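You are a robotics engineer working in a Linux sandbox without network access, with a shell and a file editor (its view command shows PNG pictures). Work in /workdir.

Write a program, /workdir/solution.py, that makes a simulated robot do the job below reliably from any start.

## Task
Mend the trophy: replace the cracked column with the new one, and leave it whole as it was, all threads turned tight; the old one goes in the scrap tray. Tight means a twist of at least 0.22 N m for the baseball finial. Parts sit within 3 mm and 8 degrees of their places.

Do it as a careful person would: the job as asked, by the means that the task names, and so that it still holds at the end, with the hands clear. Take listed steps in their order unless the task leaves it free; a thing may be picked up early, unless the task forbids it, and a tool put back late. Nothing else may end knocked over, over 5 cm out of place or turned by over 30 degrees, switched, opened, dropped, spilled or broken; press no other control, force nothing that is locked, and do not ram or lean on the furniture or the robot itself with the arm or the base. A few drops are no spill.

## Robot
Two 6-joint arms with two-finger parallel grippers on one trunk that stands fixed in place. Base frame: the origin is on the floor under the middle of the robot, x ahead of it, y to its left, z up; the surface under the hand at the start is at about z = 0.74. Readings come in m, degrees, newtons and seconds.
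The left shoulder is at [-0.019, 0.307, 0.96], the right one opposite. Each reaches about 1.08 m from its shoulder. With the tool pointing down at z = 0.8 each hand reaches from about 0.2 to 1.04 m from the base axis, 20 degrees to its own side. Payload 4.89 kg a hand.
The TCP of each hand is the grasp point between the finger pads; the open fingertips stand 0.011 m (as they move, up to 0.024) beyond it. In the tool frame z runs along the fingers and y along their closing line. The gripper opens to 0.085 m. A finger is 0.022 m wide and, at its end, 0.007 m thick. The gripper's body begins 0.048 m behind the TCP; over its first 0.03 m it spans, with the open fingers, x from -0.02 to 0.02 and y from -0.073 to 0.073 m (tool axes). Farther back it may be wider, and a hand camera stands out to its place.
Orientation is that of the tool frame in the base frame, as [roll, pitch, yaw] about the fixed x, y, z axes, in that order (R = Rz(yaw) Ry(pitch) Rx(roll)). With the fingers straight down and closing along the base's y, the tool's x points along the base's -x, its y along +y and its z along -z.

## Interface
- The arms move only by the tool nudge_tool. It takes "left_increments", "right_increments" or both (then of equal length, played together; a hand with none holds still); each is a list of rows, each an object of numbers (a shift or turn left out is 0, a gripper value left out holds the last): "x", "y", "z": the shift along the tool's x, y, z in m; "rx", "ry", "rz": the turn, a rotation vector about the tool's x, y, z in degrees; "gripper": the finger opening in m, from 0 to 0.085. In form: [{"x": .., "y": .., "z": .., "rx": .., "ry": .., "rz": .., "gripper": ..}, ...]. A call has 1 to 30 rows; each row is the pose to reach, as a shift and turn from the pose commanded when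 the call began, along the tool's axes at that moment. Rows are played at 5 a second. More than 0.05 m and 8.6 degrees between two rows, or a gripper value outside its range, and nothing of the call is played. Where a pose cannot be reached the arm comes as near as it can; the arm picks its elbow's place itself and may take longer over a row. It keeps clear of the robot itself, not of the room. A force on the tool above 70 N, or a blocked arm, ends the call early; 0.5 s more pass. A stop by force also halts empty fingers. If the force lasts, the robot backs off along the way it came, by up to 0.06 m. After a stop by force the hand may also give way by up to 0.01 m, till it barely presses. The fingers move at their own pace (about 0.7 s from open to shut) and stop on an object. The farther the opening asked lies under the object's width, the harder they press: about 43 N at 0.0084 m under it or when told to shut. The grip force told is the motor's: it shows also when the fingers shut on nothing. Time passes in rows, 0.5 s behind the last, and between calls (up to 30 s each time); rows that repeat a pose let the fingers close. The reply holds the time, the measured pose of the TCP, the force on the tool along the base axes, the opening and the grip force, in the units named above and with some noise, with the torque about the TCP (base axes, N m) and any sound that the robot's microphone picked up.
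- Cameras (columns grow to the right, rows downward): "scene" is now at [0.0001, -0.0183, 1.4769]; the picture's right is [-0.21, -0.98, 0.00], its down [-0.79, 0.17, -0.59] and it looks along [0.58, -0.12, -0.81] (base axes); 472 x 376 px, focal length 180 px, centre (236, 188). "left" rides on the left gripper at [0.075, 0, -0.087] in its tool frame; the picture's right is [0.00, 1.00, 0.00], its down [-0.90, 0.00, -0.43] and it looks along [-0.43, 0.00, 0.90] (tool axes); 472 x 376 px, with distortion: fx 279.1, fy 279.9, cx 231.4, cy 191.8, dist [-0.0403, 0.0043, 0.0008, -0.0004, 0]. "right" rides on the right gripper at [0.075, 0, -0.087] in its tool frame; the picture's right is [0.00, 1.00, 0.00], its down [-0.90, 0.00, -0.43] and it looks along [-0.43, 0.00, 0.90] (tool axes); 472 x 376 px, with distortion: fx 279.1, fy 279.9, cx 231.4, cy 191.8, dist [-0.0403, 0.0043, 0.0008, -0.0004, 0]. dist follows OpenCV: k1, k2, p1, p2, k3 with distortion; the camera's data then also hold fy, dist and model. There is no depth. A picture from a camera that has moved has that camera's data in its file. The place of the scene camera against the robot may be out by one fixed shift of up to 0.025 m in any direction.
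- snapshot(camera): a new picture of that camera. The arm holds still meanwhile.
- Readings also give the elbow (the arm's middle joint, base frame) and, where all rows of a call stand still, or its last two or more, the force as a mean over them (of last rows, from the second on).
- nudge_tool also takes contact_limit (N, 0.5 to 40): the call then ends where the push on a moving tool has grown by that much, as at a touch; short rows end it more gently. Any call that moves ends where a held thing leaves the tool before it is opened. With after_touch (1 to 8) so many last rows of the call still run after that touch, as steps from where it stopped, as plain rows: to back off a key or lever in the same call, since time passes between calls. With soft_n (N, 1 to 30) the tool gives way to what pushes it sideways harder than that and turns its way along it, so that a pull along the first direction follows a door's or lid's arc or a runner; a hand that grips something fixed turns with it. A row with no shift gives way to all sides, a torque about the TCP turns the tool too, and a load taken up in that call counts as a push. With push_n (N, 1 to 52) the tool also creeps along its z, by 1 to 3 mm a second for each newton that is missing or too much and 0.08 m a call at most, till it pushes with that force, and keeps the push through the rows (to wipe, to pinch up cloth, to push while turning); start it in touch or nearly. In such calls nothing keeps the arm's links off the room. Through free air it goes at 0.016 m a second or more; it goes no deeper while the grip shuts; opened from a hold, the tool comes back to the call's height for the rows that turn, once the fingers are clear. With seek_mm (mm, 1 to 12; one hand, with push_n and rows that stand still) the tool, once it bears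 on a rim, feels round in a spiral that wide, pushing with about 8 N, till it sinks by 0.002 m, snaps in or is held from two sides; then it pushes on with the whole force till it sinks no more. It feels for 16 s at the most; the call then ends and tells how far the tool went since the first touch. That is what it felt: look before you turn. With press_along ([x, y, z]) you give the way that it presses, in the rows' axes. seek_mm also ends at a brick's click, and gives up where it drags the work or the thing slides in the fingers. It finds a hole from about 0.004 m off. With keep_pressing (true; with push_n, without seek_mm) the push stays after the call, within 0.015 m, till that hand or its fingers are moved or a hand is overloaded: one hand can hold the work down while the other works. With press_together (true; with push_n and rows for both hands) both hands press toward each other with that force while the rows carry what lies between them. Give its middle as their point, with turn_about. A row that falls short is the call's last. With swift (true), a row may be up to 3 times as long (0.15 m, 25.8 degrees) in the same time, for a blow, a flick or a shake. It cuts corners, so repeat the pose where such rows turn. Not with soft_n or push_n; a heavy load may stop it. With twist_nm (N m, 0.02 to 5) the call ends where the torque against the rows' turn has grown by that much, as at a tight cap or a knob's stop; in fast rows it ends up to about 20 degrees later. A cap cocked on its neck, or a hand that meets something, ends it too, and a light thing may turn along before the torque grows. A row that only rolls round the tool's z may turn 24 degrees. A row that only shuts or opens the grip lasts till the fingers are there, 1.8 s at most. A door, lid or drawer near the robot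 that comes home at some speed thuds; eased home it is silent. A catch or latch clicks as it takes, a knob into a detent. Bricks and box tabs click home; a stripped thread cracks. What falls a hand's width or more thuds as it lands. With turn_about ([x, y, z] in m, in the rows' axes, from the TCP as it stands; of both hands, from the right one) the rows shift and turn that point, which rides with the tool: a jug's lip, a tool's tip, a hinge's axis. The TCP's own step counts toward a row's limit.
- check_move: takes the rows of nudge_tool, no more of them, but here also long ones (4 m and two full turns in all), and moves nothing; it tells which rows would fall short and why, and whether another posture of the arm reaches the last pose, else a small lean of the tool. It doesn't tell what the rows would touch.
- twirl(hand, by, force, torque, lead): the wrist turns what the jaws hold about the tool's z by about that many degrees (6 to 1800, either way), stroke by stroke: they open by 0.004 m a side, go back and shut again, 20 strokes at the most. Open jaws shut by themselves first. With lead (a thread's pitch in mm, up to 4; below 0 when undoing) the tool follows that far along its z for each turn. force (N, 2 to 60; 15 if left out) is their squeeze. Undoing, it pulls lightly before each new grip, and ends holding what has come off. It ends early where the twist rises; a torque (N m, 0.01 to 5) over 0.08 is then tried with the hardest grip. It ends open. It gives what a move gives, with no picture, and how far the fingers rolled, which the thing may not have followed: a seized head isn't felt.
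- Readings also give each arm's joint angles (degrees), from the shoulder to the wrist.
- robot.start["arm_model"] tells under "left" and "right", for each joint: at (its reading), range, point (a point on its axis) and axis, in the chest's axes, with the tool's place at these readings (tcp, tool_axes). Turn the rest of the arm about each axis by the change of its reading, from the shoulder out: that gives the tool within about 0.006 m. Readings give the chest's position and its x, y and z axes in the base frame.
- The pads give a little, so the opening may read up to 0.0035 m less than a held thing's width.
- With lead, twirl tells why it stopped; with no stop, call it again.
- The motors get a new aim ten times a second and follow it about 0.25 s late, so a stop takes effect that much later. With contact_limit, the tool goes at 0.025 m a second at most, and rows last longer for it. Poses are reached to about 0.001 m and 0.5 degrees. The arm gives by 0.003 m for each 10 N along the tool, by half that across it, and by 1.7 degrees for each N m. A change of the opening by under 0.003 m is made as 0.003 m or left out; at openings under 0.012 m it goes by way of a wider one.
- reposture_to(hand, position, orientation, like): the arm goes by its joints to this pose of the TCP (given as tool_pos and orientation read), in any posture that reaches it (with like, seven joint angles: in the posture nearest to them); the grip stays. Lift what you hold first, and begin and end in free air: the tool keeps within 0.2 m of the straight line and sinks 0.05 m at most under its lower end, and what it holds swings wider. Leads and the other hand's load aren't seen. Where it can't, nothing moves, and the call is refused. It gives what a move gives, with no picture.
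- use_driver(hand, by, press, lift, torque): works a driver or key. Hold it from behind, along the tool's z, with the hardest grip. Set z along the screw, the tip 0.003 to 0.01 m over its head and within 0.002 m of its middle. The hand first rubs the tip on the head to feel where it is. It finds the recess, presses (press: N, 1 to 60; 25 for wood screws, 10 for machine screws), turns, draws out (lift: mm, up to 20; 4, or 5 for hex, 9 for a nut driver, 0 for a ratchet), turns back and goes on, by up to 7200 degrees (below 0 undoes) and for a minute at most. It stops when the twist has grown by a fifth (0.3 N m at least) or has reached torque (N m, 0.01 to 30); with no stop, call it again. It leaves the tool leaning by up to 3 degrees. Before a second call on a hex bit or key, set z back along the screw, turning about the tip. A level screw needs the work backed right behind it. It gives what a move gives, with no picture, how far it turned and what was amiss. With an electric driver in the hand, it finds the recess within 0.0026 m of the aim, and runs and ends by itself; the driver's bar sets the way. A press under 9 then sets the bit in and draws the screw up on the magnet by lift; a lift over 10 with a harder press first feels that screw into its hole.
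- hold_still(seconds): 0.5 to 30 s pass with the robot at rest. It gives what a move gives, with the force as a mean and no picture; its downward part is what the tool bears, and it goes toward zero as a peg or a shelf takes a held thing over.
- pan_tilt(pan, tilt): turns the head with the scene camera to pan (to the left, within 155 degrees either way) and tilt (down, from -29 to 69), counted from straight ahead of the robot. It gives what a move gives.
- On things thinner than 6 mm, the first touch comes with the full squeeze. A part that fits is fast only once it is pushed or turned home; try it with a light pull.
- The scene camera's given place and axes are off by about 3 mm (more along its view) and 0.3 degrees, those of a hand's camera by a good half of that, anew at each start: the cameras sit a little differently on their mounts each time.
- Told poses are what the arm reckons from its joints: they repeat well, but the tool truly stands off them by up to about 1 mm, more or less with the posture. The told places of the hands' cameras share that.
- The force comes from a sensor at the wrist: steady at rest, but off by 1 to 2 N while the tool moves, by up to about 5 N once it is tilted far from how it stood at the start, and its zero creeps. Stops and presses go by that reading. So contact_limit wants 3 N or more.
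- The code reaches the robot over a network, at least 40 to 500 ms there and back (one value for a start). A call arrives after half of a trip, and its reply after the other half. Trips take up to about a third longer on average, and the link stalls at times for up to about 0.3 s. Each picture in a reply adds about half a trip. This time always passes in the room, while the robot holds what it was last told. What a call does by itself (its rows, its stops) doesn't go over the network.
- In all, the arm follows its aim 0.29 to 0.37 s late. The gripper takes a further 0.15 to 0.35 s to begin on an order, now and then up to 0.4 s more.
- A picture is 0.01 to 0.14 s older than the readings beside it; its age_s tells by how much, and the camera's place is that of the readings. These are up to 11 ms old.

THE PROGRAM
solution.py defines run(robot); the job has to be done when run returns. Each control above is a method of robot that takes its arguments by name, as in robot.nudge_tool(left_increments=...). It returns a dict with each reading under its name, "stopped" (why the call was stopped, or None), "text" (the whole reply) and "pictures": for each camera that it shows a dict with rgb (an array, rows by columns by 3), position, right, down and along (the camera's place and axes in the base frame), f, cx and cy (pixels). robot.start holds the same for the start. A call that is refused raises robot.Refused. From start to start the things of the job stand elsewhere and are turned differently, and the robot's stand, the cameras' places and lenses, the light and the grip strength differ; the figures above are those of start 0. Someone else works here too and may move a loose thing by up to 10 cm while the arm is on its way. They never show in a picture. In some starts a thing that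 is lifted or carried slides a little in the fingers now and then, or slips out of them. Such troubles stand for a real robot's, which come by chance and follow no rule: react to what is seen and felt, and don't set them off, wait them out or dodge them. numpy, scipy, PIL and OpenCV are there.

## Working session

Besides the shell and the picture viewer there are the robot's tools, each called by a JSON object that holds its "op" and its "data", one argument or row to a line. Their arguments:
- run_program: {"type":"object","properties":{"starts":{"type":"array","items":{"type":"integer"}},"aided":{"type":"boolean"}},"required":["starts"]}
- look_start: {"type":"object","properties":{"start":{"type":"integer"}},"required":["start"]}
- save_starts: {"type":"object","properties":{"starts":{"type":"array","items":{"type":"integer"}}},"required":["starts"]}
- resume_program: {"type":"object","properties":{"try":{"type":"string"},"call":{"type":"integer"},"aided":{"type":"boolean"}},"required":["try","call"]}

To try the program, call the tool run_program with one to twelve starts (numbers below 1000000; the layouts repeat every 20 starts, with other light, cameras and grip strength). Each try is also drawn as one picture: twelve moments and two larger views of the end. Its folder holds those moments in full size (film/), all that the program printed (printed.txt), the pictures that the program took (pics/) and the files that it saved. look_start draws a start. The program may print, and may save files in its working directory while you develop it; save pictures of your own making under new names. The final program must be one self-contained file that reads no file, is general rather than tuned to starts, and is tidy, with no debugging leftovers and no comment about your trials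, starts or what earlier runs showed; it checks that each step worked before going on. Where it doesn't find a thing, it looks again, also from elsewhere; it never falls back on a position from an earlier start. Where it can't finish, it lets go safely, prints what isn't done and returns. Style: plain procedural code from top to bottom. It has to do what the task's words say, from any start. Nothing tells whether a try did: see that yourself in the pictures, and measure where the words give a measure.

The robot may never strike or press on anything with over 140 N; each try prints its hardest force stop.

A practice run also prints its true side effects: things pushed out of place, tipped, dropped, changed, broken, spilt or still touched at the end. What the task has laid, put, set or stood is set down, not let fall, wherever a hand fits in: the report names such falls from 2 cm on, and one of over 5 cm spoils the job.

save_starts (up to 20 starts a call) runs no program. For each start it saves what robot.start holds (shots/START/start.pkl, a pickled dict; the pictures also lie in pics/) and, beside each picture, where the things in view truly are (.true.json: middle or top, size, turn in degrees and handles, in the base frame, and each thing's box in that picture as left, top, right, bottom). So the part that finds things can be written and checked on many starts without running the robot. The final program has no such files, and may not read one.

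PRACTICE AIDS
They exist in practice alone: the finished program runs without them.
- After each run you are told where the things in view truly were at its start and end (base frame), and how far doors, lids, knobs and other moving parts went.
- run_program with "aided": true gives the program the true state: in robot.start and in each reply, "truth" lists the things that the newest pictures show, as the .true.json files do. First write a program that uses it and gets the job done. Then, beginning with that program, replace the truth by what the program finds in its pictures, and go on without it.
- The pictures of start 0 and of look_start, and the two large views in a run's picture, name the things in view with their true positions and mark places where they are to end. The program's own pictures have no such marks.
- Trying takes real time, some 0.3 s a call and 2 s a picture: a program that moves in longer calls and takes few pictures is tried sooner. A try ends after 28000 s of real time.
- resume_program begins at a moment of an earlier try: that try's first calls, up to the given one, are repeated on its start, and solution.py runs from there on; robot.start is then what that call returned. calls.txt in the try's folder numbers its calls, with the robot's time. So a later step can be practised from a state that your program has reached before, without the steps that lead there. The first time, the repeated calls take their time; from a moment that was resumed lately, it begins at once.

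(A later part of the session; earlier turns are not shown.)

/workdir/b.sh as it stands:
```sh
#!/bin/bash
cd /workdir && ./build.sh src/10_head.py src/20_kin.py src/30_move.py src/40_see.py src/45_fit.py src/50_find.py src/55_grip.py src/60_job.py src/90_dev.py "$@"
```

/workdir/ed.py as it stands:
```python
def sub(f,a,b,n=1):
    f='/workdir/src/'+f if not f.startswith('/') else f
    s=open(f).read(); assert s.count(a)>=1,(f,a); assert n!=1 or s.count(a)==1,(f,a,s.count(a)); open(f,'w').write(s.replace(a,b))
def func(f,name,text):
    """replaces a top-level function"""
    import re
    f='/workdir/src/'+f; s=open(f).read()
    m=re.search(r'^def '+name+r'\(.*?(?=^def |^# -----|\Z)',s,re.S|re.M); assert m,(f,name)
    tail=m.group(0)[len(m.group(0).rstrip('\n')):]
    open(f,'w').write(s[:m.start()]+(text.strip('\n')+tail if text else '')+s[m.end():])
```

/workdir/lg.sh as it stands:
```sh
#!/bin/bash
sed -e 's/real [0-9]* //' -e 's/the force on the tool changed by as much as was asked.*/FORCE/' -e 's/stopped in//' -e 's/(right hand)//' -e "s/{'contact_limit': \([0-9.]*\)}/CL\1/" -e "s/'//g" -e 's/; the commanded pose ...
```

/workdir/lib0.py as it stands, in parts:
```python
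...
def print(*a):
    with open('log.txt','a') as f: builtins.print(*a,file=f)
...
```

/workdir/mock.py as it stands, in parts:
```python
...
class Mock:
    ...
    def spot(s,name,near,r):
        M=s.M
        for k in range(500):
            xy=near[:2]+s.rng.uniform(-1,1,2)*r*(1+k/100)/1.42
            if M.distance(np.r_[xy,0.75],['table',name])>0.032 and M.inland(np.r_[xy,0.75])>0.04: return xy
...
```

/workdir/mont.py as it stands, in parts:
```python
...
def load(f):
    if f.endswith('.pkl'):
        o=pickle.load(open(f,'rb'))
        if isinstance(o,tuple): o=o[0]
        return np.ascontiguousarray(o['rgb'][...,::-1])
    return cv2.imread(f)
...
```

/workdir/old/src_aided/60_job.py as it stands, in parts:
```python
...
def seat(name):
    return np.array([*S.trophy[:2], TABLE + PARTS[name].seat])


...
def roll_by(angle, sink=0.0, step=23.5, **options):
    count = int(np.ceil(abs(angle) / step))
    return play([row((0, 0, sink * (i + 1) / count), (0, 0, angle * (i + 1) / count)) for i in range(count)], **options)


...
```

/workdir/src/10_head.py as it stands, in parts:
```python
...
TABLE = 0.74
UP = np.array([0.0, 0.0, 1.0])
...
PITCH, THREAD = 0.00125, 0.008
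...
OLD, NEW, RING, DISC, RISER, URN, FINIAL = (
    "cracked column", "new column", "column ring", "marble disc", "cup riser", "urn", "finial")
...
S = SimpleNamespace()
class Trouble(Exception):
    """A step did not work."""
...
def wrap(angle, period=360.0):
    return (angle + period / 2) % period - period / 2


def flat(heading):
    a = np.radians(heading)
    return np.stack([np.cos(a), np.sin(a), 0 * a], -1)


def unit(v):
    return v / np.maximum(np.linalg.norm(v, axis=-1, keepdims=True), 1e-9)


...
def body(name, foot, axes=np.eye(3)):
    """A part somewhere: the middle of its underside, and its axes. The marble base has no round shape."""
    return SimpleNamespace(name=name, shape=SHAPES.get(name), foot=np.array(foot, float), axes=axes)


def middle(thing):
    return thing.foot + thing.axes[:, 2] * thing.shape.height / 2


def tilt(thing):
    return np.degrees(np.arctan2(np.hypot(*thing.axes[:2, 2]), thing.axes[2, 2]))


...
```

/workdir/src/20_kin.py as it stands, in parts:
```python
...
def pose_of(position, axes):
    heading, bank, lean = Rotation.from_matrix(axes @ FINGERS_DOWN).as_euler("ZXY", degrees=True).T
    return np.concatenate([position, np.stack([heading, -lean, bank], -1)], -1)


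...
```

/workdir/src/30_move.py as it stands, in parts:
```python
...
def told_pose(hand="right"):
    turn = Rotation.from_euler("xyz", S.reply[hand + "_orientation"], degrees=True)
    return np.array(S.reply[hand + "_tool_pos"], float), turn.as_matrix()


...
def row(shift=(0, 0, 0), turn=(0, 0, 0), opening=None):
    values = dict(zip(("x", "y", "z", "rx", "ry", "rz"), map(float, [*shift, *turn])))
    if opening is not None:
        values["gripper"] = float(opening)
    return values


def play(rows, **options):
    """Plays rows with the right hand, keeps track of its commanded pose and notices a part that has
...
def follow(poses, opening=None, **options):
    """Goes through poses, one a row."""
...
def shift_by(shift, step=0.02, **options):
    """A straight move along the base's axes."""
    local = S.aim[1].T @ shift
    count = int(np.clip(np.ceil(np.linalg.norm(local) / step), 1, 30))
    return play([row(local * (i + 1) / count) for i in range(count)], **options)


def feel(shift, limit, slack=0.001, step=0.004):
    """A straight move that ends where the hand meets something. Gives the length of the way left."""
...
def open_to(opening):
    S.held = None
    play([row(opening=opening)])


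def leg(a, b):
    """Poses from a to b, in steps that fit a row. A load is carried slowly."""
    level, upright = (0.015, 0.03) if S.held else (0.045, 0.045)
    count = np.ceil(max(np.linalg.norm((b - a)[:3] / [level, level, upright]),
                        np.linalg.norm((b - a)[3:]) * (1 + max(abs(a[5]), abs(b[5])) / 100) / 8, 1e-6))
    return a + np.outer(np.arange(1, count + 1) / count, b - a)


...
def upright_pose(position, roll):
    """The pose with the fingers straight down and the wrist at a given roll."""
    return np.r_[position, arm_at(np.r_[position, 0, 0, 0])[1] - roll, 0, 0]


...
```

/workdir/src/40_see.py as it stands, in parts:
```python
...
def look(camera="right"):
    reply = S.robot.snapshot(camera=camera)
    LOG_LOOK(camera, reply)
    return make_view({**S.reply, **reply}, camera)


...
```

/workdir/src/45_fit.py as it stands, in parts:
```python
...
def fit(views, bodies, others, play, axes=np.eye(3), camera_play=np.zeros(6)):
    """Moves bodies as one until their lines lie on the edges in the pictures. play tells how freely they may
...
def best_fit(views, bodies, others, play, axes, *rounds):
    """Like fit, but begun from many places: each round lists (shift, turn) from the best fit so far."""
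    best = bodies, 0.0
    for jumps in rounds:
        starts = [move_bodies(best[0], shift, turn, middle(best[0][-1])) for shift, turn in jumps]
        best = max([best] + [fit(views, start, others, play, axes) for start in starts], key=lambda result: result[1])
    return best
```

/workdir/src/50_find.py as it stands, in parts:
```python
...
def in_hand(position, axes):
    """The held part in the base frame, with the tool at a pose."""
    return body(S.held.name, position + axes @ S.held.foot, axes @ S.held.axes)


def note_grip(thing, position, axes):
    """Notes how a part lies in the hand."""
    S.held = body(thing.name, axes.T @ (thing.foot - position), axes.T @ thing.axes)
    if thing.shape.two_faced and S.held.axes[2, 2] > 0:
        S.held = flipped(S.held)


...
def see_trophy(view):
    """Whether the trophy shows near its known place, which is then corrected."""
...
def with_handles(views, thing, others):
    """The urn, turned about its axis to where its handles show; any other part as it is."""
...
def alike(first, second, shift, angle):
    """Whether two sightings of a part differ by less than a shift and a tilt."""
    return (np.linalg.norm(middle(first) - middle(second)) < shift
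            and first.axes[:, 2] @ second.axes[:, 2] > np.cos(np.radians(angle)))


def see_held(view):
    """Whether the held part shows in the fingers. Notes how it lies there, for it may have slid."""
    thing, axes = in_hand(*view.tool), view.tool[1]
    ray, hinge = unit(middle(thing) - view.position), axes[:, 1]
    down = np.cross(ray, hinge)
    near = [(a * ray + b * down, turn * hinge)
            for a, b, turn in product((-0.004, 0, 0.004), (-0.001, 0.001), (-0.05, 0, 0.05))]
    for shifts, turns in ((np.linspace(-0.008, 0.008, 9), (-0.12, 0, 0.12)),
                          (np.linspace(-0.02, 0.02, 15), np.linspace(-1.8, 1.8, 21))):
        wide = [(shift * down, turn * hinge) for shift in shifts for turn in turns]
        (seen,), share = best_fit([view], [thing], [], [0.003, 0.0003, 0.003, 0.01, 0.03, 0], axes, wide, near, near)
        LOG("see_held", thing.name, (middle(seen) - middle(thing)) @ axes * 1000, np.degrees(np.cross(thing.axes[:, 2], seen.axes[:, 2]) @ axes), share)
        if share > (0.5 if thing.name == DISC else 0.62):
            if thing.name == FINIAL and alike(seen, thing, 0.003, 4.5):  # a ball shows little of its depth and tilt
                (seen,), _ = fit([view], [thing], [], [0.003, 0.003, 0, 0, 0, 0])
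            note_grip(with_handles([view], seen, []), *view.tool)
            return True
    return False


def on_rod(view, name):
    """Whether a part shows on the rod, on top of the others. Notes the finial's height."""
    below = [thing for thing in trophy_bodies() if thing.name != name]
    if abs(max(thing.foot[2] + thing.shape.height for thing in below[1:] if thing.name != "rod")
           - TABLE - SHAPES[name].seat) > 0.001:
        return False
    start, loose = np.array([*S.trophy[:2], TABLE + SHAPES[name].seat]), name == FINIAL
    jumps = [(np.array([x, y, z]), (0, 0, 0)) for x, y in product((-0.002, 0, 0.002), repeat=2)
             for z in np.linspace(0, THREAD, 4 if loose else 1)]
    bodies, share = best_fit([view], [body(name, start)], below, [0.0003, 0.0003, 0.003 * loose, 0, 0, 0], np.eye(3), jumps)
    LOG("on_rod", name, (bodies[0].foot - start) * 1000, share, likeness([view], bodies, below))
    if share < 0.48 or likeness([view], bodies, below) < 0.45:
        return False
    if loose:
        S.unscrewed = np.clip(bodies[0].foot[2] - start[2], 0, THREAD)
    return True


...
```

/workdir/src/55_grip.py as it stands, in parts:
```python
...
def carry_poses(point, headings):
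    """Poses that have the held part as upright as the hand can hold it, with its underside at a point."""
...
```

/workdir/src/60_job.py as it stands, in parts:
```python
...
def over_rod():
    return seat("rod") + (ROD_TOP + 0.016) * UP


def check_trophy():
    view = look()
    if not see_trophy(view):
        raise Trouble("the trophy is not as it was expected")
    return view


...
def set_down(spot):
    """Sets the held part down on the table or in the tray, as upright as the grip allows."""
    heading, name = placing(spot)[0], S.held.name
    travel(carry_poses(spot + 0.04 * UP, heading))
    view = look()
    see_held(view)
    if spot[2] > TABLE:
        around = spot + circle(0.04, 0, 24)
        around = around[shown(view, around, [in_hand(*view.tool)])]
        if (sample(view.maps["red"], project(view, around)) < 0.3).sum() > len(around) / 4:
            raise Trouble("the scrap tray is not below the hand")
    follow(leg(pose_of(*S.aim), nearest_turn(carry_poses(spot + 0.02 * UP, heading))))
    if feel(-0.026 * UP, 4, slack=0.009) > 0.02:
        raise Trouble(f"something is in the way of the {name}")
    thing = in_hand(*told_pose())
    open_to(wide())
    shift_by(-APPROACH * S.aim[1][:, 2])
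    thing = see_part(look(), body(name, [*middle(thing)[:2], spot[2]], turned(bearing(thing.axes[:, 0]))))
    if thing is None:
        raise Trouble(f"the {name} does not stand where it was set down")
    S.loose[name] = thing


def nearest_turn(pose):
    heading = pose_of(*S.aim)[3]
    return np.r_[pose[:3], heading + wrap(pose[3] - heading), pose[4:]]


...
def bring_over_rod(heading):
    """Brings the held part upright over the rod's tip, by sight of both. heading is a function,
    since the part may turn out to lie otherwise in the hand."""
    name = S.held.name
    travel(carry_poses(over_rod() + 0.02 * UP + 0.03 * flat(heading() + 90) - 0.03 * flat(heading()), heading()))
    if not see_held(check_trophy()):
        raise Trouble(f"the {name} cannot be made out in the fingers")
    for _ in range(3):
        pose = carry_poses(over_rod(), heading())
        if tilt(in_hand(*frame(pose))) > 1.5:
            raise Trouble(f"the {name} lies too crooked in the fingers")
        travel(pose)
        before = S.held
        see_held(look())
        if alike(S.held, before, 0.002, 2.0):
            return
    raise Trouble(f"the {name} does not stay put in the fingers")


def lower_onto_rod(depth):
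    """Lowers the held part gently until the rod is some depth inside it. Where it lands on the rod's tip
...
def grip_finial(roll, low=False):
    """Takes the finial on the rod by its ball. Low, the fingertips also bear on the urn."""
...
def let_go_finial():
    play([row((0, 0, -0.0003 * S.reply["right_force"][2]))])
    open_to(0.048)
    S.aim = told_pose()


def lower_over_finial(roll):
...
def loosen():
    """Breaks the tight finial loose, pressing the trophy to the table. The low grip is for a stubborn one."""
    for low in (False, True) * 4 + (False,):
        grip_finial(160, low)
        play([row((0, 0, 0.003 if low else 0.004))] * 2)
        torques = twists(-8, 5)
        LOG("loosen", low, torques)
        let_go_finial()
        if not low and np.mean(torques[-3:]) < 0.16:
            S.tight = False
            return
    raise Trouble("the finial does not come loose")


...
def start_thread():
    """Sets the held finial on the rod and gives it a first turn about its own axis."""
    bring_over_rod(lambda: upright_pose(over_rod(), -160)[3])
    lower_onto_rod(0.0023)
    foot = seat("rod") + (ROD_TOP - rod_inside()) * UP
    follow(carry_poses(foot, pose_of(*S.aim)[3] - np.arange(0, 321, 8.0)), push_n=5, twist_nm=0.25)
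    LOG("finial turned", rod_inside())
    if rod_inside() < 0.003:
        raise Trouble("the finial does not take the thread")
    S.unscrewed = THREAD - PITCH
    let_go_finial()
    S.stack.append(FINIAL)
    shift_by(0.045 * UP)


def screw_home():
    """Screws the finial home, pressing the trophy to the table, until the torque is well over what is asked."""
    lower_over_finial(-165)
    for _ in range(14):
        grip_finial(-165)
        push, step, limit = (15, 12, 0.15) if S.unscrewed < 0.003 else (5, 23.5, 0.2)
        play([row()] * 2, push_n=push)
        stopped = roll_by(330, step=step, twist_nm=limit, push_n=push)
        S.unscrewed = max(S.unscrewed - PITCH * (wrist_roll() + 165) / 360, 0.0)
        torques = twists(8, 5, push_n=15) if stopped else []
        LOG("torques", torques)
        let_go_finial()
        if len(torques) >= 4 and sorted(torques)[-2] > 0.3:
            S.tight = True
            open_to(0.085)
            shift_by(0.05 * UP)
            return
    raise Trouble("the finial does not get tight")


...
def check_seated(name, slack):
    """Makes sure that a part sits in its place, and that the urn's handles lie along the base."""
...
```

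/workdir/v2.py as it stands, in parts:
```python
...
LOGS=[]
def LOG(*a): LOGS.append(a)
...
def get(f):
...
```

View /workdir/my/a.png

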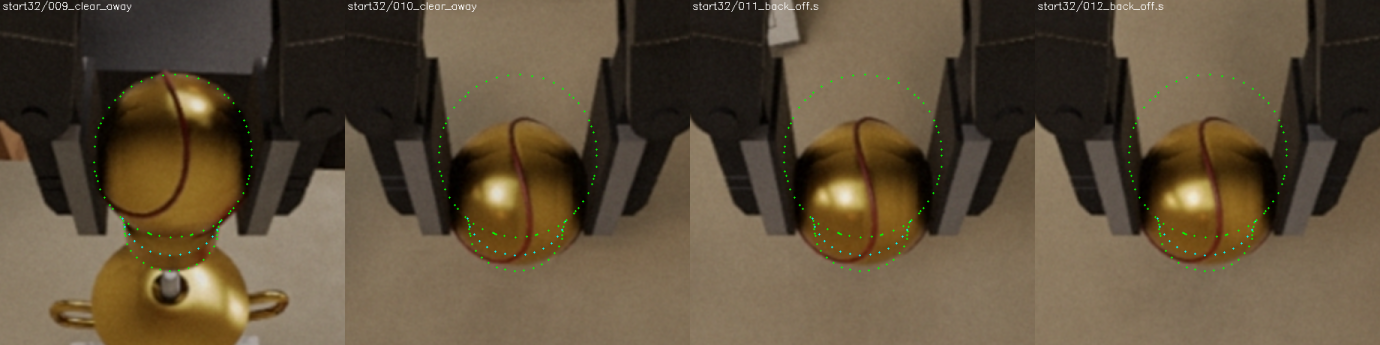

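```bash
cd /workdir; python3 - <<'E'
from ed import *
func('50_find.py','see_held','''
def see_held(view):
    """Whether the held part shows in the fingers. Notes how it lies there, for it may have slid."""
    thing, axes = in_hand(*view.tool), view.tool[1]
    ray, hinge = unit(middle(thing) - view.position), axes[:, 1]
    def jumps(depths, shifts, turns):
        return [(a * ray + b * np.cross(ray, hinge), turn * hinge) for a, b, turn in product(depths, shifts, turns)]
    near = jumps((-0.004, 0, 0.004), (-0.001, 0.001), (-0.05, 0, 0.05))
    for wide in (jumps([0], np.linspace(-0.008, 0.008, 9), (-0.12, 0, 0.12)),
                 jumps((-0.006, 0, 0.006, 0.012, 0.018), np.linspace(-0.015, 0.015, 13), (-0.4, 0, 0.4)),
                 jumps((0, 0.01), np.linspace(-0.02, 0.02, 15), np.linspace(-1.8, 1.8, 19))):
        (seen,), share = best_fit([view], [thing], [], [0.003, 0.0003, 0.003, 0.01, 0.03, 0], axes, wide, near, near)
        LOG("see_held", thing.name, (middle(seen) - middle(thing)) @ axes * 1000, np.degrees(np.cross(thing.axes[:, 2], seen.axes[:, 2]) @ axes), share)
        if share > (0.5 if thing.name == DISC else 0.62):
            if thing.name == FINIAL and alike(seen, thing, 0.003, 4.5):  # a ball shows little of its depth and tilt
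                (seen,), _ = fit([view], [thing], [], [0.003, 0.003, 0, 0, 0, 0])
            note_grip(with_handles([view], seen, []), *view.tool)
            return True
    return False
''')
sub('50_find.py','''    jumps = [(np.array([x, y, z]), (0, 0, 0)) for x, y in product((-0.002, 0, 0.002), repeat=2)
             for z in np.linspace(0, THREAD, 4 if loose else 1)]
''','''    play = np.linspace(-0.002, 0.002, 3)
    shifts = np.outer(np.linspace(0, THREAD, 5), UP) if loose else np.array(list(product(play, play, [0])))
    jumps = [(shift, (0, 0, 0)) for shift in shifts]
''')
E
cat > h14.py <<'E'
from v2 import *
for f in sorted(glob.glob('runs/017_start32/0*_finial.pkl'))[1:4]:
    v=get(f); LOGS.clear(); t=time.process_time(); ok=see_held(v); b=in_hand(*v.tool)
    print(f[-45:],ok,round(time.process_time()-t,1),(b.foot+0.0241*b.axes[:,2]).round(4),round(tilt(b),1),v.T[FINIAL]['centre'],v.T[FINIAL]['tilt'],[round(float(l[-1]),2) for l in LOGS if l[0]=='see_held'])
out=[]
for f in sorted(glob.glob('runs/01[47]_start*/*check_seated*.pkl')+glob.glob('runs/01[47]_start*/*regroup*.pkl')):
    v=get(f)
    if FINIAL not in S.stack or FINIAL not in v.T: continue
    see_trophy(v); LOGS.clear(); ok=on_rod(v,FINIAL); l=LOGS[-1]
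    out.append('%s %s z%.1f true%.0f sh%.2f'%(f[5:16],ok,l[2][2],(v.T[FINIAL]['centre'][2]-0.971)*1000,l[3]))
print('; '.join(out))
E
python3 h14.py; cat x8.py | head -30
```

```text
rt32/010_clear_away.set_down_right_finial.pkl True 2.3 [ 0.5318 -0.3267  0.7893] 18.3 [0.531, -0.326, 0.79] 23 [0.4, 0.97]
tart32/011_back_off.set_down_right_finial.pkl True 2.2 [ 0.5918 -0.388   0.7888] 17.9 [0.591, -0.388, 0.79] 23 [0.49, 0.93]
tart32/012_back_off.set_down_right_finial.pkl True 0.4 [ 0.511  -0.4286  0.7893] 16.6 [0.511, -0.428, 0.791] 22 [0.86]
014_start20 True z1.2 true0 sh0.82; 014_start21 True z1.9 true0 sh0.75; 014_start29 True z0.4 true0 sh0.88; 014_start31 True z-0.1 true0 sh0.83; 014_start32 True z-0.4 true0 sh0.90; 014_start34 True z0.2 true0 sh0.91; 014_start35 True z0.6 true0 sh0.84; 014_start36 True z0.4 true0 sh0.83; 014_start37 True z0.2 true0 sh0.93; 014_start38 True z0.1 true0 sh0.80; 014_start39 True z1.1 true0 sh0.84; 017_start20 True z0.0 true0 sh0.94; 017_start27 True z0.6 true0 sh0.83; 017_start32 True z0.4 true0 sh0.84; 017_start33 True z-0.3 true0 sh0.90; 017_start38 True z-0.2 true0 sh0.71; 017_start40 True z0.8 true0 sh0.80; 017_start41 True z-0.6 true0 sh0.70; 017_start42 True z0.5 true0 sh0.88; 017_start43 True z0.2 true0 sh0.85; 017_start44 True z1.0 true0 sh0.85; 017_start44 True z-0.1 true0 sh0.80; 017_start44 True z0.9 true0 sh0.85; 017_start44 True z0.4 true0 sh0.83; 017_start44 True z1.4 true0 sh0.85; 017_start44 True z0.1 true0 sh0.84; 017_start44 True z0.4 true0 sh0.91; 017_start45 True z0.2 true0 sh0.74; 017_start47 True z0.4 true0 sh0.88

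def run(robot):
    import glob
    _, _, st = _pickle.load(open(glob.glob("/workdir/runs/014_start33/088*.pkl")[0], "rb"))
    vars(S).update(st); S.robot = robot
    S.reply = robot.hold_still(seconds=0.5)
    S.aim = told_pose()
    head = pose_of(*S.aim)[3]
    S.held = body(FINIAL, [0, 0, S.held.foot[2]], np.diag([1., -1, -1]))
    def tr():
        T = {t["name"]: t for t in S.reply["truth"]}
        return T["baseball finial"]["centre"], T["baseball finial"]["tilt"], T["trophy base"]["centre"], T["trophy base"]["tilt"]
    c = np.array([0.399, -0.1878])
    for dx, dy in [(0, y) for y in np.arange(-4, 4.1, 1)] + [(x, 0) for x in np.arange(-4, 4.1, 1)] + [(0, 0)]:
        follow(leg(pose_of(*S.aim), np.r_[c + [dx / 1000, dy / 1000], 1.0, head, 0, 0]))
        trim(np.r_[c + [dx / 1000, dy / 1000], 1.0])
        p0 = told_pose()[0]
        feel(-0.016 * UP, 3)
        play([row()] * 3)
        print(dx, dy, "above", ((p0[:2] - c) * 1000).round(1), "at", ((told_pose()[0] - [*c, 0.99]) * 1000).round(1), S.reply["right_mean force"], S.reply["right_wrist_torque"], tr())
        shift_by((1.0 - told_pose()[0][2]) * UP)
```

```bash
cd /workdir; python3 - <<'E'
from ed import *
sub('60_job.py','''    view = look()
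    see_held(view)
    if spot[2] > TABLE:''','''    view = look()
    height = 0.02 if see_held(view) else 0.04
    if spot[2] > TABLE:''')
sub('60_job.py','''    follow(leg(pose_of(*S.aim), nearest_turn(carry_poses(spot + 0.02 * UP, heading))))
    if feel(-0.026 * UP, 4, slack=0.009) > 0.02:''','''    follow(leg(pose_of(*S.aim), nearest_turn(carry_poses(spot + height * UP, heading))))
    if feel(-(height + 0.006) * UP, 4, slack=0.009) > height:''')
sub('60_job.py','''    lower_onto_rod(0.0023)
''','''    if abs(pose_of(*S.aim)[4]) > 8:
        raise Trouble("the finial lies too crooked in the fingers")
    lower_onto_rod(0.0023)
''')
sub('60_job.py','np.mean(torques[-3:]) < 0.16','np.mean(torques[-2:]) < 0.16')
sub('60_job.py','''    screw_home()
    check_seated(name, 6.5)
    if S.unscrewed > 0.0025:''','''    screw_home()
    reckoned = S.unscrewed
    check_seated(name, 6.5)
    if S.unscrewed > (0.002 if reckoned > 0.002 else 0.0035):''')
E
cat > x9.py <<'E'


def mend():
    def base():
        t = {t["name"]: t for t in S.reply["truth"]}.get("trophy base")
        return (t["yaw"], t["tilt"]) if t else None
    lower_over_finial(160)
    loosen()
    first = True
    for push, ecc in ((0, 0.0012), (8, 0.0012), (15, 0.0012), (15, 0.002), (8, 0.002), (0, 0.002)):
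        y = [base()]; F = []
        true = S.trophy.copy()
        for k in range(3):
            S.trophy[:2] = true[:2] + ecc * flat(upright_pose(over_rod(), 165)[3])[:2]
            grip_finial(165)
            if push:
                play([row()] * 2, push_n=push)
                roll_by(-330, push_n=push)
            else:
                roll_by(-330, -PITCH * 330 / 360)
            F.append(S.reply["right_force"])
            y.append(base())
            S.unscrewed += PITCH * 330 / 360
            let_go_finial()
        S.trophy = true
        shift_by(0.045 * UP); lower_over_finial(-165)
        z = [base()]
        for k in range(3):
            grip_finial(-165)
            play([row()] * 2, push_n=5)
            roll_by(330, push_n=5, twist_nm=0.15)
            S.unscrewed -= PITCH * 330 / 360
            z.append(base())
            let_go_finial()
        print(push, ecc, y, F, "back", z, S.reply["clock"])
        shift_by(0.045 * UP); lower_over_finial(160)
E
./b.sh x9.py
```

```text
1806 solution.py
```

{"op": "run_program", "data": {
  "starts": [40,21],
  "aided": true
}}

```text
start 40: the program ran to its end; ended at 569 s after 318 calls; force stops 0; side effects: none; picture: runs/018_start40/film.png
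truly, at the start (base frame, m): trophy base middle [0.503, -0.18, 0.849], turned -67.0 degrees; new column middle [0.511, -0.433, 0.775], turned 19.0 degrees; column ring middle [0.503, -0.18, 0.853], turned -67.0 degrees; marble disc middle [0.503, -0.18, 0.866], turned -67.0 degrees; cup riser middle [0.503, -0.18, 0.886], turned -67.0 degrees; trophy urn middle [0.503, -0.18, 0.923], turned -67.0 degrees; baseball finial middle [0.503, -0.18, 0.971], turned -67.0 degrees; cracked column middle [0.503, -0.18, 0.812], turned -67.0 degrees; scrap top [0.46, 0.19, 0.744], turned -90.0 degrees
truly, at the end (base frame, m): trophy base middle [0.496, -0.183, 0.849], turned -62.0 degrees; new column middle [0.511, -0.433, 0.775], turned 19.0 degrees; column ring middle [0.496, -0.183, 0.853], turned -62.0 degrees; marble disc middle [0.496, -0.183, 0.866], turned -62.0 degrees; cup riser middle [0.496, -0.183, 0.886], turned -62.0 degrees; trophy urn middle [0.496, -0.183, 0.923], turned -62.0 degrees; baseball finial middle [0.496, -0.183, 0.971], turned -30.0 degrees; cracked column middle [0.496, -0.183, 0.812], turned -62.0 degrees; scrap top [0.46, 0.19, 0.744], turned -90.0 degrees; trophy leaflet middle [0.766, -0.281, 0.873], turned -86.0 degrees
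0 0.0012 [(-67.0, 0), (-66.0, 0), (-66.0, 0), (-64.0, 0)] [[0.4, 2.8, -0.7], [-2.8, 2.9, 0.1], [-3.7, 2.2, 0.7]] back [(-64.0, 0), (-64.0, 0), (-64.0, 0), (-64.0, 0)] 110.6
8 0.0012 [(-64.0, 0), (-64.0, 0), (-64.0, 0), (-64.0, 0)] [[-1.3, 2.2, 9.2], [-1.3, 1.0, 8.4], [-4.6, 1.8, 8.8]] back [(-64.0, 0), (-64.0, 0), (-64.0, 0), (-64.0, 0)] 202.1
15 0.0012 [(-64.0, 0), (-64.0, 0), (-64.0, 0), (-64.0, 0)] [[-3.7, 2.4, 16.0], [-6.2, 5.3, 15.9], [-3.5, 2.1, 15.0]] back [(-64.0, 0), (-64.0, 0), (-65.0, 0), (-65.0, 0)] 292.3
15 0.002 [(-65.0, 0), (-65.0, 0), (-65.0, 0), (-64.0, 0)] [[-6.0, 1.3, 15.4], [-2.7, 4.9, 15.0], [-6.2, 3.9, 14.9]] back [(-64.0, 0), (-64.0, 0), (-64.0, 0), (-64.0, 0)] 383.4
8 0.002 [(-64.0, 0), (-64.0, 0), (-64.0, 0), (-63.0, 0)] [[-0.3, 0.9, 7.5], [-2.3, 3.8, 6.3], [-5.3, 3.9, 9.4]] back [(-63.0, 0), (-63.0, 0), (-63.0, 0), (-64.0, 0)] 473.5
0 0.002 [(-64.0, 0), (-64.0, 0), (-62.0, 0), (-62.0, 0)] [[-4.3, 2.1, 3.3], [2.8, -0.9, -1.0], [3.8, -1.5, 1.0]] back [(-62.0, 0), (-62.0, 0), (-62.0, 0), (-62.0, 0)] 556.9
The trophy is mended, and the cracked column is in the scrap tray.

start 21: the program ran to its end; ended at 675 s after 316 calls; force stops 0; side effects: none; picture: runs/018_start21/film.png
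truly, at the start (base frame, m): trophy base middle [0.313, -0.101, 0.849], turned -121.0 degrees; new column middle [0.529, -0.001, 0.775], turned -43.0 degrees; column ring middle [0.313, -0.101, 0.853], turned -121.0 degrees; marble disc middle [0.313, -0.101, 0.866], turned -121.0 degrees; cup riser middle [0.313, -0.101, 0.886], turned -121.0 degrees; trophy urn middle [0.313, -0.101, 0.923], turned -121.0 degrees; baseball finial middle [0.313, -0.101, 0.971], turned -121.0 degrees; cracked column middle [0.313, -0.101, 0.812], turned -121.0 degrees; scrap top [0.41, 0.24, 0.744], turned -90.0 degrees
truly, at the end (base frame, m): trophy base middle [0.302, -0.103, 0.849], turned -107.0 degrees; new column middle [0.529, -0.001, 0.775], turned -43.0 degrees; column ring middle [0.302, -0.103, 0.853], turned -107.0 degrees; marble disc middle [0.302, -0.103, 0.866], turned -107.0 degrees; cup riser middle [0.302, -0.103, 0.886], turned -107.0 degrees; trophy urn middle [0.302, -0.103, 0.923], turned -107.0 degrees; baseball finial middle [0.302, -0.103, 0.971], turned -81.0 degrees; cracked column middle [0.302, -0.103, 0.812], turned -107.0 degrees; scrap top [0.41, 0.24, 0.744], turned -90.0 degrees
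0 0.0012 [(-121.0, 0), (-119.0, 0), (-119.0, 0), (-119.0, 0)] [[-2.9, 1.3, 0.0], [-0.9, 3.8, 2.5], [-3.7, -1.1, 0.6]] back [(-119.0, 0), (-119.0, 0), (-119.0, 0), (-119.0, 0)] 133.3
8 0.0012 [(-119.0, 0), (-117.0, 0), (-117.0, 0), (-117.0, 0)] [[-5.1, -2.0, 8.7], [1.9, -3.3, 7.9], [-0.4, -5.2, 8.5]] back [(-117.0, 0), (-117.0, 0), (-117.0, 0), (-117.0, 0)] 240.4
15 0.0012 [(-117.0, 0), (-117.0, 0), (-117.0, 0), (-117.0, 0)] [[-3.2, -0.7, 15.3], [-3.9, 0.7, 15.0], [-3.9, -0.4, 15.2]] back [(-117.0, 0), (-117.0, 0), (-119.0, 0), (-118.0, 0)] 348.5
15 0.002 [(-118.0, 0), (-118.0, 0), (-117.0, 0), (-117.0, 0)] [[-3.7, 0.6, 15.0], [-4.8, 0.5, 15.0], [-5.9, -0.5, 17.8]] back [(-117.0, 0), (-117.0, 0), (-117.0, 0), (-117.0, 0)] 453.9
8 0.002 [(-117.0, 0), (-111.0, 0), (-111.0, 0), (-111.0, 0)] [[-5.4, -3.7, 8.6], [1.8, -2.9, 5.2], [2.0, -3.5, 8.1]] back [(-111.0, 0), (-111.0, 0), (-111.0, 0), (-111.0, 0)] 562.2
0 0.002 [(-111.0, 0), (-109.0, 0), (-108.0, 1), (-107.0, 1)] [[-1.6, 4.8, 1.8], [-1.4, 3.0, -0.5], [-1.5, 3.0, -0.3]] back [(-107.0, 0), (-107.0, 0), (-107.0, 0), (-107.0, 0)] 659.8
The trophy is mended, and the cracked column is in the scrap tray.
```

```bash
cd /workdir; python3 - <<'E'
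from ed import *
func('60_job.py','unscrew','''
def unscrew():
    """Undoes the finial and lifts it off. Until the thread is nearly out, the trophy is pressed to the table."""
    lower_over_finial(160)
    if S.tight:
        loosen()
    play([row()] * 3)
    weightless = S.reply["right_mean force"][2]
    for _ in range(13):
        grip_finial(165)
        S.unscrewed = min(S.unscrewed + PITCH * 330 / 360, THREAD)
        if S.unscrewed < THREAD - 0.002:
            play([row()] * 2, push_n=15)
            roll_by(-330, push_n=15)
            let_go_finial()
            continue
        roll_by(-330, -PITCH * 330 / 360)
        for pulls in (1, 2, 3):
            play([row((0, 0, -0.0015))] * 3)
            if S.reply["right_mean force"][2] < weightless - 2.0:
                break
        else:
            note_grip(body(FINIAL, seat(FINIAL) + 0.0045 * UP), *told_pose())
            S.stack.pop()
            if feel(0.025 * UP, 6) > 0.005:
                raise Trouble("the finial does not come off the rod")
            see_trophy(look())
            return
        play([row((0, 0, 0.0015 * pulls))])
        open_to(0.048)
    raise Trouble("the finial does not come off its thread")
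''')
E
./b.sh; grep -B7 -A0 "TROUBLE the new column slipped" runs/017_start20/log.txt | sed -E 's/ T \[[^]]*\]//; s/ err .*STOP/ STOP/' | ./lg.sh 200 | grep -v "^route"; grep -A12 "TROUBLE the new column slipped" runs/017_start20/log.txt | grep -o "new column \[[^;]*"; grep "^identify\|^plan_grip new" runs/017_start20/log.txt | cut -c1-110
```

```text
1775 solution.py
LOOK 041_take_up.check_loose_right_none cpu 22
see_part new column [0.0586, -0.0037, 0.0] 0.8795999884605408 1.3348
  play 365.6 grasp.close_to 2 {gripper: 0.0298}  | [0.5058, -0.4252, 0.8008] [-49.7, 35.3, -0.2] F [0.88, 0.66, -0.18] w 0.0393 j7 38.7 err [0.4, 0.2, 0.4] 
      = new column [0.512, -0.433, 0.775] y19.0 t0
  play 367.4 take_up.shift_by 4 {x: -0.023, y: -0.0001, z: -0.0327}  | [0.5052, -0.4261, 0.8409] [-49.7, 35.2, -0.2] F [0.9, 1.1, -0.8] w 0.0285 j7 38.6 STOP  row 4 : the held thing left the tool
      = new column [0.525, -0.499, 0.76] y21.0 t90
TROUBLE the new column slipped out of the fingers
--
      = new column [0.525, -0.499, 0.799] y21.0 t90
LOOK 048_fetch.take_up_right_new-column cpu 27
see_held new column [-0.1806, -0.0501, -0.1209] [0.2978, -0.0433, -0.2497] 0.9010999798774719
  play 409.3 set_down.travel 16 {x: -0.0138, y: -0.0108, z: -0.0422, rx: -5.3689, ry: -80.4279, rz: 66.6246}  | [0.5225, -0.4859, 0.8191] [98.8, -32.1, -0.3] F [0.5, -0.7, 0.0] w 0.028 j7 -111.4 STOP 
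      = new column [0.49, -0.53, 0.759] y-157.0 t90; disc [0.584, -0.57, 0.747] y-99.0 t0
TROUBLE the new column slipped out of the fingers
--
      = new column [0.58, -0.429, 0.779] y-53.0 t1
see_held new column [5.5, -0.0, 7.1] [-0.1204, 2.0321, 0.0762] 0.5482000112533569
see_held new column [9.9, 0.0, 13.5] [-0.0477, 0.249, 0.0321] 0.9463000297546387
  play 480.0 bring_over_rod.travel 30 {x: -0.0802, y: 0.252, z: -0.2266, rx: -5.2466, ry: -0.1199, rz: -7.7212}  | [0.5711, -0.4301, 0.8471] [9.5, 34.7, -0.1] F [0.1, 1.3, -1.6] w 0.03 j7 -30.3 STOP  
      = new column [0.571, -0.395, 0.769] y-22.0 t72
TROUBLE the new column slipped out of the fingers
--
      = new column [0.582, -0.458, 0.78] y-89.0 t150
see_held new column [-1.6, 0.5, -7.3] [-0.2, 4.1, 0.1] 0.3495999872684479
see_held new column [-13.9, 0.1, -14.3] [-0.3, -56.9, 0.4] 0.6269999742507935
  play 550.9 bring_over_rod.travel 30 {x: -0.2006, y: 0.2483, z: -0.108, rx: 0.4222, ry: 68.4688, rz: 25.896}  | [0.5734, -0.4547, 0.8415] [59.1, 34.1, -0.2] F [-0.4, 0.4, -1.4] w 0.03 j7 -95.5 STOP  
      = new column [0.581, -0.458, 0.78] y-88.0 t152
TROUBLE the new column slipped out of the fingers
new column [0.525, -0.499, 0.759] y21.0 t90
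new column [-1.9868, 2.1963, 0.0] 0.26930001378059387 0.3917
new column [-1.9408, -2.5932, -0.0] 0.26750001311302185 0.3907
new column [0.569, -0.39, 0.759] y14.0 t90
new column [1.9316, -2.2773, -0.0] 0.2644999921321869 0.3168
new column [0.57, -0.432, 0.775] y-88.0 t180
new column [-2.04, -1.8263, 0.0] 0.2125999927520752 0.398
identify new column [0.5112, -0.4324, 0.775] 0.2853 0.7399 0.8335999846458435 1.3517 0.3754
plan_grip new column 9.4 [0.5, -0.4, 0.8, 310.0, 35.0, 0.0] 0.0418 0.0678 True
identify new column [0.5254, -0.4987, 0.7599] 90.0 0.739 0.8255000114440918 1.5428 0.4312
plan_grip new column 467.6 [0.5, -0.5, 0.8, 110.9, -50.0, -0.0] 0.0418 0.0678 False
identify new column [0.4902, -0.53, 0.76] 89.8 0.739 0.8827000260353088 1.4547 0.4348
plan_grip new column 469.1 [0.5, -0.5, 0.8, 113.0, 29.8, 0.0] 0.0418 0.0678 False
plan_grip new column 9.2 [0.6, -0.4, 0.8, 369.7, 35.0, 0.0] 0.0418 0.0678 True
identify new column [0.5691, -0.3901, 0.76] 90.1 0.7391 0.8654000163078308 1.5187 0.4103
plan_grip new column 493.8 [0.6, -0.4, 0.8, 104.0, 29.9, 5.6] 0.0418 0.0678 False
plan_grip new column 21.1 [0.6, -0.5, 0.8, 59.4, 35.0, 0.0] 0.0418 0.0678 True
identify new column [0.5699, -0.4322, 0.7751] 0.1985 0.7401 0.8891000151634216 1.3335 0.3805
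plan_grip new column 15.5 [0.6, -0.4, 0.8, 120.0, 35.0, 0.0] 0.0418 0.0678 True
```

```bash
cd /workdir; for s in 44 47; do grep -B58 -m1 "TROUBLE the urn's handles" runs/017_start$s/log.txt | grep -o "^handles.*\|urn \[[^;]*\|^see_held urn.*\|^probe.*\|play [0-9.]* [a-z_.]*\|\] \[[-0-9.]*, [-0-9.]*, [-0-9.]*\] F\|see_trophy .*" | sed -E 's/([0-9]\.[0-9]{3})[0-9]+/\1/g; s/^play [0-9.]* /@/' | tr '\n' ' ' | sed 's/@/\n/g' | cut -c1-250; echo; echo; done
```

```text
feel.shift_by ] [-100.0, 27.2, -0.7] F 
put_on.open_to ] [-100.0, 27.2, -0.7] F 
put_on.shift_by ] [-99.9, 27.2, -0.6] F see_trophy [0.129, 0.015] -20.7 0.784 1.303 
take_up.travel ] [0.6, -0.1, -0.1] F urn [0.222, 0.052, 0.0] 0.972 1.885 handles 0.0 12.6 
trim.shift_by ] [0.5, -0.1, -0.1] F 
take_up.shift_by ] [0.5, -0.1, -0.1] F 
feel.shift_by ] [0.5, -0.1, -0.1] F urn [-0.116, 0.229, 0.0] 0.925 1.557 handles 0.0 10.5 
trim.shift_by ] [0.5, -0.1, -0.1] F 
grasp.close_to ] [1.0, -0.1, -0.1] F 
take_up.shift_by ] [1.0, -0.1, -0.1] F urn [0.556, -0.13, 0.804] y0.0 t0 see_held urn [0.195, -0.121, 0.048] [0.064, -0.360, 0.000] 0.849 handles 0.0 10.6 
bring_over_rod.travel ] [-20.1, -0.3, -0.2] F urn [0.389, -0.266, 1.018] y-21.0 t0 see_trophy [0.191, -0.106] -20.5 0.786 1.435 see_held urn [0.189, 0.009, -0.035] [-0.045, 0.414, -0.000] 0.873 handles 0.0 9.7 
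bring_over_rod.travel ] [-20.0, -0.2, -0.2] F urn [0.407, -0.305, 0.999] y-21.0 t0 urn [0.406, -0.305, 0.999] y-21.0 t0 see_held urn [-0.038, 0.087, 0.059] [-0.225, -0.033, -0.000] 0.853 handles 0.0 3.8 
trim.shift_by ] [-20.0, -0.3, -0.2] F urn [0.407, -0.305, 0.986] y-21.0 t0 
feel.shift_by ] [-20.1, -0.3, -0.2] F urn [0.407, -0.304, 0.97] y-21.0 t0 probe [0.0, 0.0, 0.0] [0.0, 0.1, -13.2] 
feel.shift_by ] [-20.1, -0.3, -0.2] F urn [0.407, -0.304, 0.929] y-25.0 t1 
feel.shift_by ] [-20.1, -0.3, -0.2] F urn [0.407, -0.304, 0.923] y-25.0 t0 
put_on.open_to ] [-20.1, -0.3, -0.2] F 
put_on.shift_by ] [-20.1, -0.2, -0.2] F see_trophy [0.221, 0.244] -20.4 0.802 1.444 urn [0.163, -0.124, 0.0] 0.944 1.801 handles -5.0 11.8 



look_at.travel ] [100.0, 20.3, 0.0] F urn [0.447, -0.162, 0.763] 0.221 0.739 0.829 1.658 0.0 handles 17.0 17.7 
take_up.travel ] [17.2, -0.0, -0.0] F urn [0.469, -0.343, 0.0] 0.961 1.840 handles 0.0 12.0 
trim.shift_by ] [17.2, -0.0, -0.0] F 
take_up.shift_by ] [17.2, -0.0, -0.0] F 
feel.shift_by ] [17.2, -0.0, -0.0] F urn [0.048, 0.253, 0.0] 0.754 1.612 handles 0.0 10.7 
grasp.close_to ] [17.2, -0.0, -0.0] F 
take_up.shift_by ] [17.2, -0.0, -0.0] F urn [0.448, -0.163, 0.804] y-163.0 t0 see_held urn [0.592, -0.188, -0.992] [0.191, -0.040, 0.0] 0.838 handles 0.0 10.7 
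bring_over_rod.travel ] [132.3, -0.0, 0.6] F urn [0.347, -0.362, 1.018] y-48.0 t1 urn [0.348, -0.363, 1.018] y-48.0 t1 see_trophy [-0.287, 0.565] -48.2 0.681 1.292 see_held urn [-0.254, 0.003, 0.248] [0.095, -0.232, -0.000] 0.884 handles -1.0 9.1 
bring_over_rod.travel ] [132.8, -0.3, 0.1] F urn [0.35, -0.319, 1.0] y-53.0 t1 urn [0.35, -0.32, 0.999] y-53.0 t1 see_held urn [0.328, -0.185, -0.902] [0.753, 0.354, 0.005] 0.894 handles -6.0 6.6 
trim.shift_by ] [132.8, -0.3, 0.2] F urn [0.35, -0.32, 0.986] y-53.0 t1 
feel.shift_by ] [132.8, -0.3, 0.2] F urn [0.35, -0.32, 0.979] y-53.0 t1 
feel.shift_by ] [132.8, -0.3, 0.2] F urn [0.35, -0.32, 0.969] y-53.0 t1 probe [0.0, 0.0, 0.0] [0.9, -0.2, -12.5] 
feel.shift_by ] [132.7, -0.3, 0.2] F urn [0.35, -0.32, 0.928] y-53.0 t1 
feel.shift_by ] [132.8, -0.3, 0.2] F urn [0.35, -0.32, 0.923] y-53.0 t1 
put_on.open_to ] [132.8, -0.3, 0.2] F urn [0.35, -0.32, 0.923] y-53.0 t0 
put_on.shift_by ] [132.7, -0.3, 0.2] F see_trophy [0.334, -0.241] -47.9 0.723 1.468 urn [-0.378, 0.152, -0.0] 0.953 1.780 handles -5.0 7.3 
```

```bash
cd /workdir; grep -n "TROUBLE the new column slipped" runs/017_start20/log.txt | cut -d: -f1 | tail -2 | while read n; do sed -n "$((n-16)),${n}p" runs/017_start20/log.txt | sed -E 's/ T \[[^]]*\]//; s/ err [^S]*//' | ./lg.sh 190 | grep -v "^route"; echo; done; python3 - <<'E'
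import pickle,glob
for s in (20,40,33,44):
    out=[]
    for f in sorted(glob.glob(f'/workdir/runs/017_start{s}/*take_up_right_new*.pkl')):
        r=pickle.load(open(f,'rb'))[2]['reply']; out.append((f.split('/')[-1][:3],r['right_grip_force'],r['right_gripper_width']))
    print(s,out)
E
```

```text
  play 466.2 take_up.shift_by 2 {z: 0.032}  | [0.5449, -0.4348, 0.8404] [9.6, 34.7, -0.2] F [1.1, 2.1, -1.2] w 0.0668 j7 -32.9
  play 469.6 feel.shift_by 13 {x: 0.0006, z: 0.0484} CL6 | [0.5715, -0.4304, 0.8] [9.5, 34.8, -0.1] F [0.0, 0.5, -1.8] w 0.0668 j7 -30.3
LOOK 059_take_up.check_loose_right_none cpu 35
see_part new column [0.1136, -0.0587, 0.0] 0.942799985408783 1.3728
  play 471.0 trim.shift_by 1 {x: -0.0006, z: -0.0003}  | [0.5714, -0.4304, 0.8] [9.5, 34.8, -0.1] F [0.3, 0.8, -1.8] w 0.0668 j7 -30.3
  play 472.8 grasp.close_to 2 {gripper: 0.0298}  | [0.5723, -0.4303, 0.8] [9.5, 34.7, -0.2] F [0.14, 0.59, -1.61] w 0.0408 j7 -30.3
  play 474.4 take_up.shift_by 4 {x: -0.0229, z: -0.0328}  | [0.5715, -0.4305, 0.8406] [9.5, 34.7, -0.1] F [0.0, 1.2, -2.2] w 0.0408 j7 -30.3
      = new column [0.58, -0.429, 0.816] y-48.0 t0
LOOK 060_fetch.take_up_right_new-column cpu 35
      = new column [0.58, -0.429, 0.779] y-53.0 t1
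see_held new column [5.5, -0.0, 7.1] [-0.1204, 2.0321, 0.0762] 0.5482000112533569
see_held new column [9.9, 0.0, 13.5] [-0.0477, 0.249, 0.0321] 0.9463000297546387
  play 480.0 bring_over_rod.travel 30 {x: -0.0802, y: 0.252, z: -0.2266, rx: -5.2466, ry: -0.1199, rz: -7.7212}  | [0.5711, -0.4301, 0.8471] [9.5, 34.7, -0.1] F [0.1, 1.3, -1.6] w 0.03 j7 -3
      = new column [0.571, -0.395, 0.769] y-22.0 t72
TROUBLE the new column slipped out of the fingers

  play 539.7 feel.shift_by 12 {x: -0.0006, y: -0.0001, z: 0.0477} CL6 | [0.5761, -0.4565, 0.8006] [59.2, 35.1, -0.2] F [-1.2, 0.9, -2.3] w 0.068 j7 -96.1
LOOK 071_take_up.check_loose_right_none cpu 46
see_part new column [-0.2238, -0.2196, -0.0] 0.9265000224113464 1.1429
  play 541.1 trim.shift_by 1 {x: 0.0005, y: 0.0001, z: 0.0003}  | [0.5762, -0.4566, 0.7997] [59.1, 35.1, -0.2] F [-0.6, 1.1, -1.6] w 0.068 j7 -96.1
  play 543.1 grasp.close_to 2 {gripper: 0.0298}  | [0.5761, -0.4566, 0.7998] [59.1, 35.1, -0.2] F [-0.68, 1.02, -1.51] w 0.0413 j7 -96.1
      = new column [0.581, -0.448, 0.775] y-88.0 t180
  play 544.9 take_up.shift_by 5 {x: -0.023, y: -0.0001, z: -0.0327}  | [0.5761, -0.4566, 0.8401] [59.1, 35.1, -0.2] F [-0.5, -0.1, -2.6] w 0.0408 j7 -96.1
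      = new column [0.581, -0.448, 0.815] y-88.0 t180
LOOK 072_fetch.take_up_right_new-column cpu 46
      = new column [0.582, -0.458, 0.78] y-89.0 t150
see_held new column [-1.6, 0.5, -7.3] [-0.2, 4.1, 0.1] 0.3495999872684479
see_held new column [-13.9, 0.1, -14.3] [-0.3, -56.9, 0.4] 0.6269999742507935
  play 550.9 bring_over_rod.travel 30 {x: -0.2006, y: 0.2483, z: -0.108, rx: 0.4222, ry: 68.4688, rz: 25.896}  | [0.5734, -0.4547, 0.8415] [59.1, 34.1, -0.2] F [-0.4, 0.4, -1.4] w 0.03 j7 -9
      = new column [0.581, -0.458, 0.78] y-88.0 t152
TROUBLE the new column slipped out of the fingers

20 [('048', 31.6, 0.0387), ('055', 32.0, 0.0387), ('060', 0.2, 0.0408), ('067', 28.6, 0.04), ('072', 0.3, 0.0408), ('079', 29.1, 0.04)]
40 [('041', 36.1, 0.0392)]
33 [('042', 31.9, 0.0403)]
44 [('050', 44.0, 0.0422)]
```

```bash
cd /workdir; python3 - <<'E'
from ed import *
sub('60_job.py','''        if alike(S.held, before, 0.002, 2.0):''','''        if alike(S.held, before, 0.002, 2.0) and abs(wrap(heading() - pose[3])) < 3.5:''')
E
cat build.sh; cat > fin.sh <<'E'
#!/bin/bash
# final build: no logging hooks
cd /workdir && cat src/10_head.py src/20_kin.py src/30_move.py src/40_see.py src/45_fit.py src/50_find.py src/55_grip.py src/60_job.py | grep -v '^ *LOG\(_PLAY\|_LOOK\)\?(' > ${1:-solution.py}
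python3 -m py_compile ${1:-solution.py} && wc -l ${1:-solution.py}
E
chmod +x fin.sh; ./fin.sh /tmp/final.py; grep -n LOG /tmp/final.py; awk 'length>120{print FILENAME": "FNR": "length}' /tmp/final.py; python3 -m pyflakes /tmp/final.py 2>&1 | head; ./b.sh; ./mk.sh 0.002 0.002 5 6
```

```text
#!/bin/bash
cd /workdir && cat "$@" > solution.py && python3 -m py_compile solution.py && wc -l solution.py
1719 /tmp/final.py
/tmp/final.py: 197: 123
/tmp/final.py: 525: 121
/tmp/final.py: 881: 124
/tmp/final.py: 923: 124
/tmp/final.py: 955: 124
/tmp/final.py: 1066: 127
python3.13: No module named pyflakes
1775 solution.py
6 OK sim 713 calls 297 pics 87 cpu 66 room -0.006 gap 0.003 275 | 515:SLIP finial; 515:landed finial [ 0.57  -0.105  0.757] 82 | finial slipped out of the fingers. done 
5 OK sim 697 calls 297 pics 93 cpu 74 room 0.018 gap 0.003 205 | 294:SLIP cracked column; 294:landed cracked column [0.477 0.131 0.775] 0; 308:MOVED cup riser [-0.025 -0.034  0.   ]; 446:MOVED finial [-0.011 -0.04   0.   ] | cracked column slipped out of the fingers. cup riser is not where it was. finial is not where it was. done 
```

```bash
cd /workdir; for n in 197 525 881 923 955 1066; do sed -n ${n}p /tmp/final.py; done; cat > lint.py <<'E'
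import ast,sys,re,builtins
src=open(sys.argv[1]).read(); t=ast.parse(src)
names=[n.id for n in ast.walk(t) if isinstance(n,ast.Name) and isinstance(n.ctx,ast.Load)]
top=set()
for n in t.body:
    if isinstance(n,(ast.FunctionDef,ast.ClassDef)):
        assert n.name not in top,n.name; top.add(n.name)
    elif isinstance(n,ast.Assign): top|={m.id for x in n.targets for m in ast.walk(x) if isinstance(m,ast.Name)}
    elif isinstance(n,(ast.Import,ast.ImportFrom)): top|={a.asname or a.name for a in n.names}
print('unused top',[n for n in top if n not in names])
for f in t.body:
    if isinstance(f,ast.FunctionDef):
        st={n.id for n in ast.walk(f) if isinstance(n,ast.Name) and isinstance(n.ctx,ast.Store)}|{a.arg for a in ast.walk(f) if isinstance(a,ast.arg)}|{g.name for g in ast.walk(f) if isinstance(g,(ast.FunctionDef,ast.ExceptHandler)) and g is not f and g.name}
        ld={n.id for n in ast.walk(f) if isinstance(n,ast.Name) and isinstance(n.ctx,ast.Load)}
        if st-ld-{'_'}: print(f.name,'unused',st-ld-{'_'})
        if ld-st-top-set(dir(builtins)): print(f.name,'UNDEFINED',ld-st-top-set(dir(builtins)))
        if st&top: print(f.name,'shadows',st&top)
print('S attrs never read',set(re.findall(r'S\.(\w+)',src))-{n.attr for n in ast.walk(t) if isinstance(n,ast.Attribute) and isinstance(n.ctx,ast.Load)})
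E
python3 lint.py /tmp/final.py
```

```text
    left_arm = [np.linalg.norm(q[..., :2] - [0.06, 0.25], axis=-1) - 0.26 for q in (hand, hand - arm.wrist * link, camera)]
        view.tool, view.opening = (np.array(reply["right_tool_pos"]), axes @ S.camera[1].T), reply["right_gripper_width"]
    bodies, share = max((fit([view], start, others, play) for start in ([thing], slide([view], [thing], others, 0.015)[0])),
    bodies, share = best_fit([view], [body(name, start)], below, [0.0003, 0.0003, 0.003 * loose, 0, 0, 0], np.eye(3), jumps)
            size = angles[patch].sum() * ((place - view.position) ** 2).sum() / shape.width / max(shape.width, shape.height)
                best, total = choose(poses[fine], -APPROACH * frame(poses[fine])[1][..., 2], opening, [thing.name], cost[fine])
unused top ['run']
lathe shadows {'seat'}
fit shadows {'play'}
best_fit shadows {'play'}
see_part shadows {'play'}
see_held shadows {'wide'}
on_rod shadows {'play'}
identify shadows {'play'}
S attrs never read set()
```

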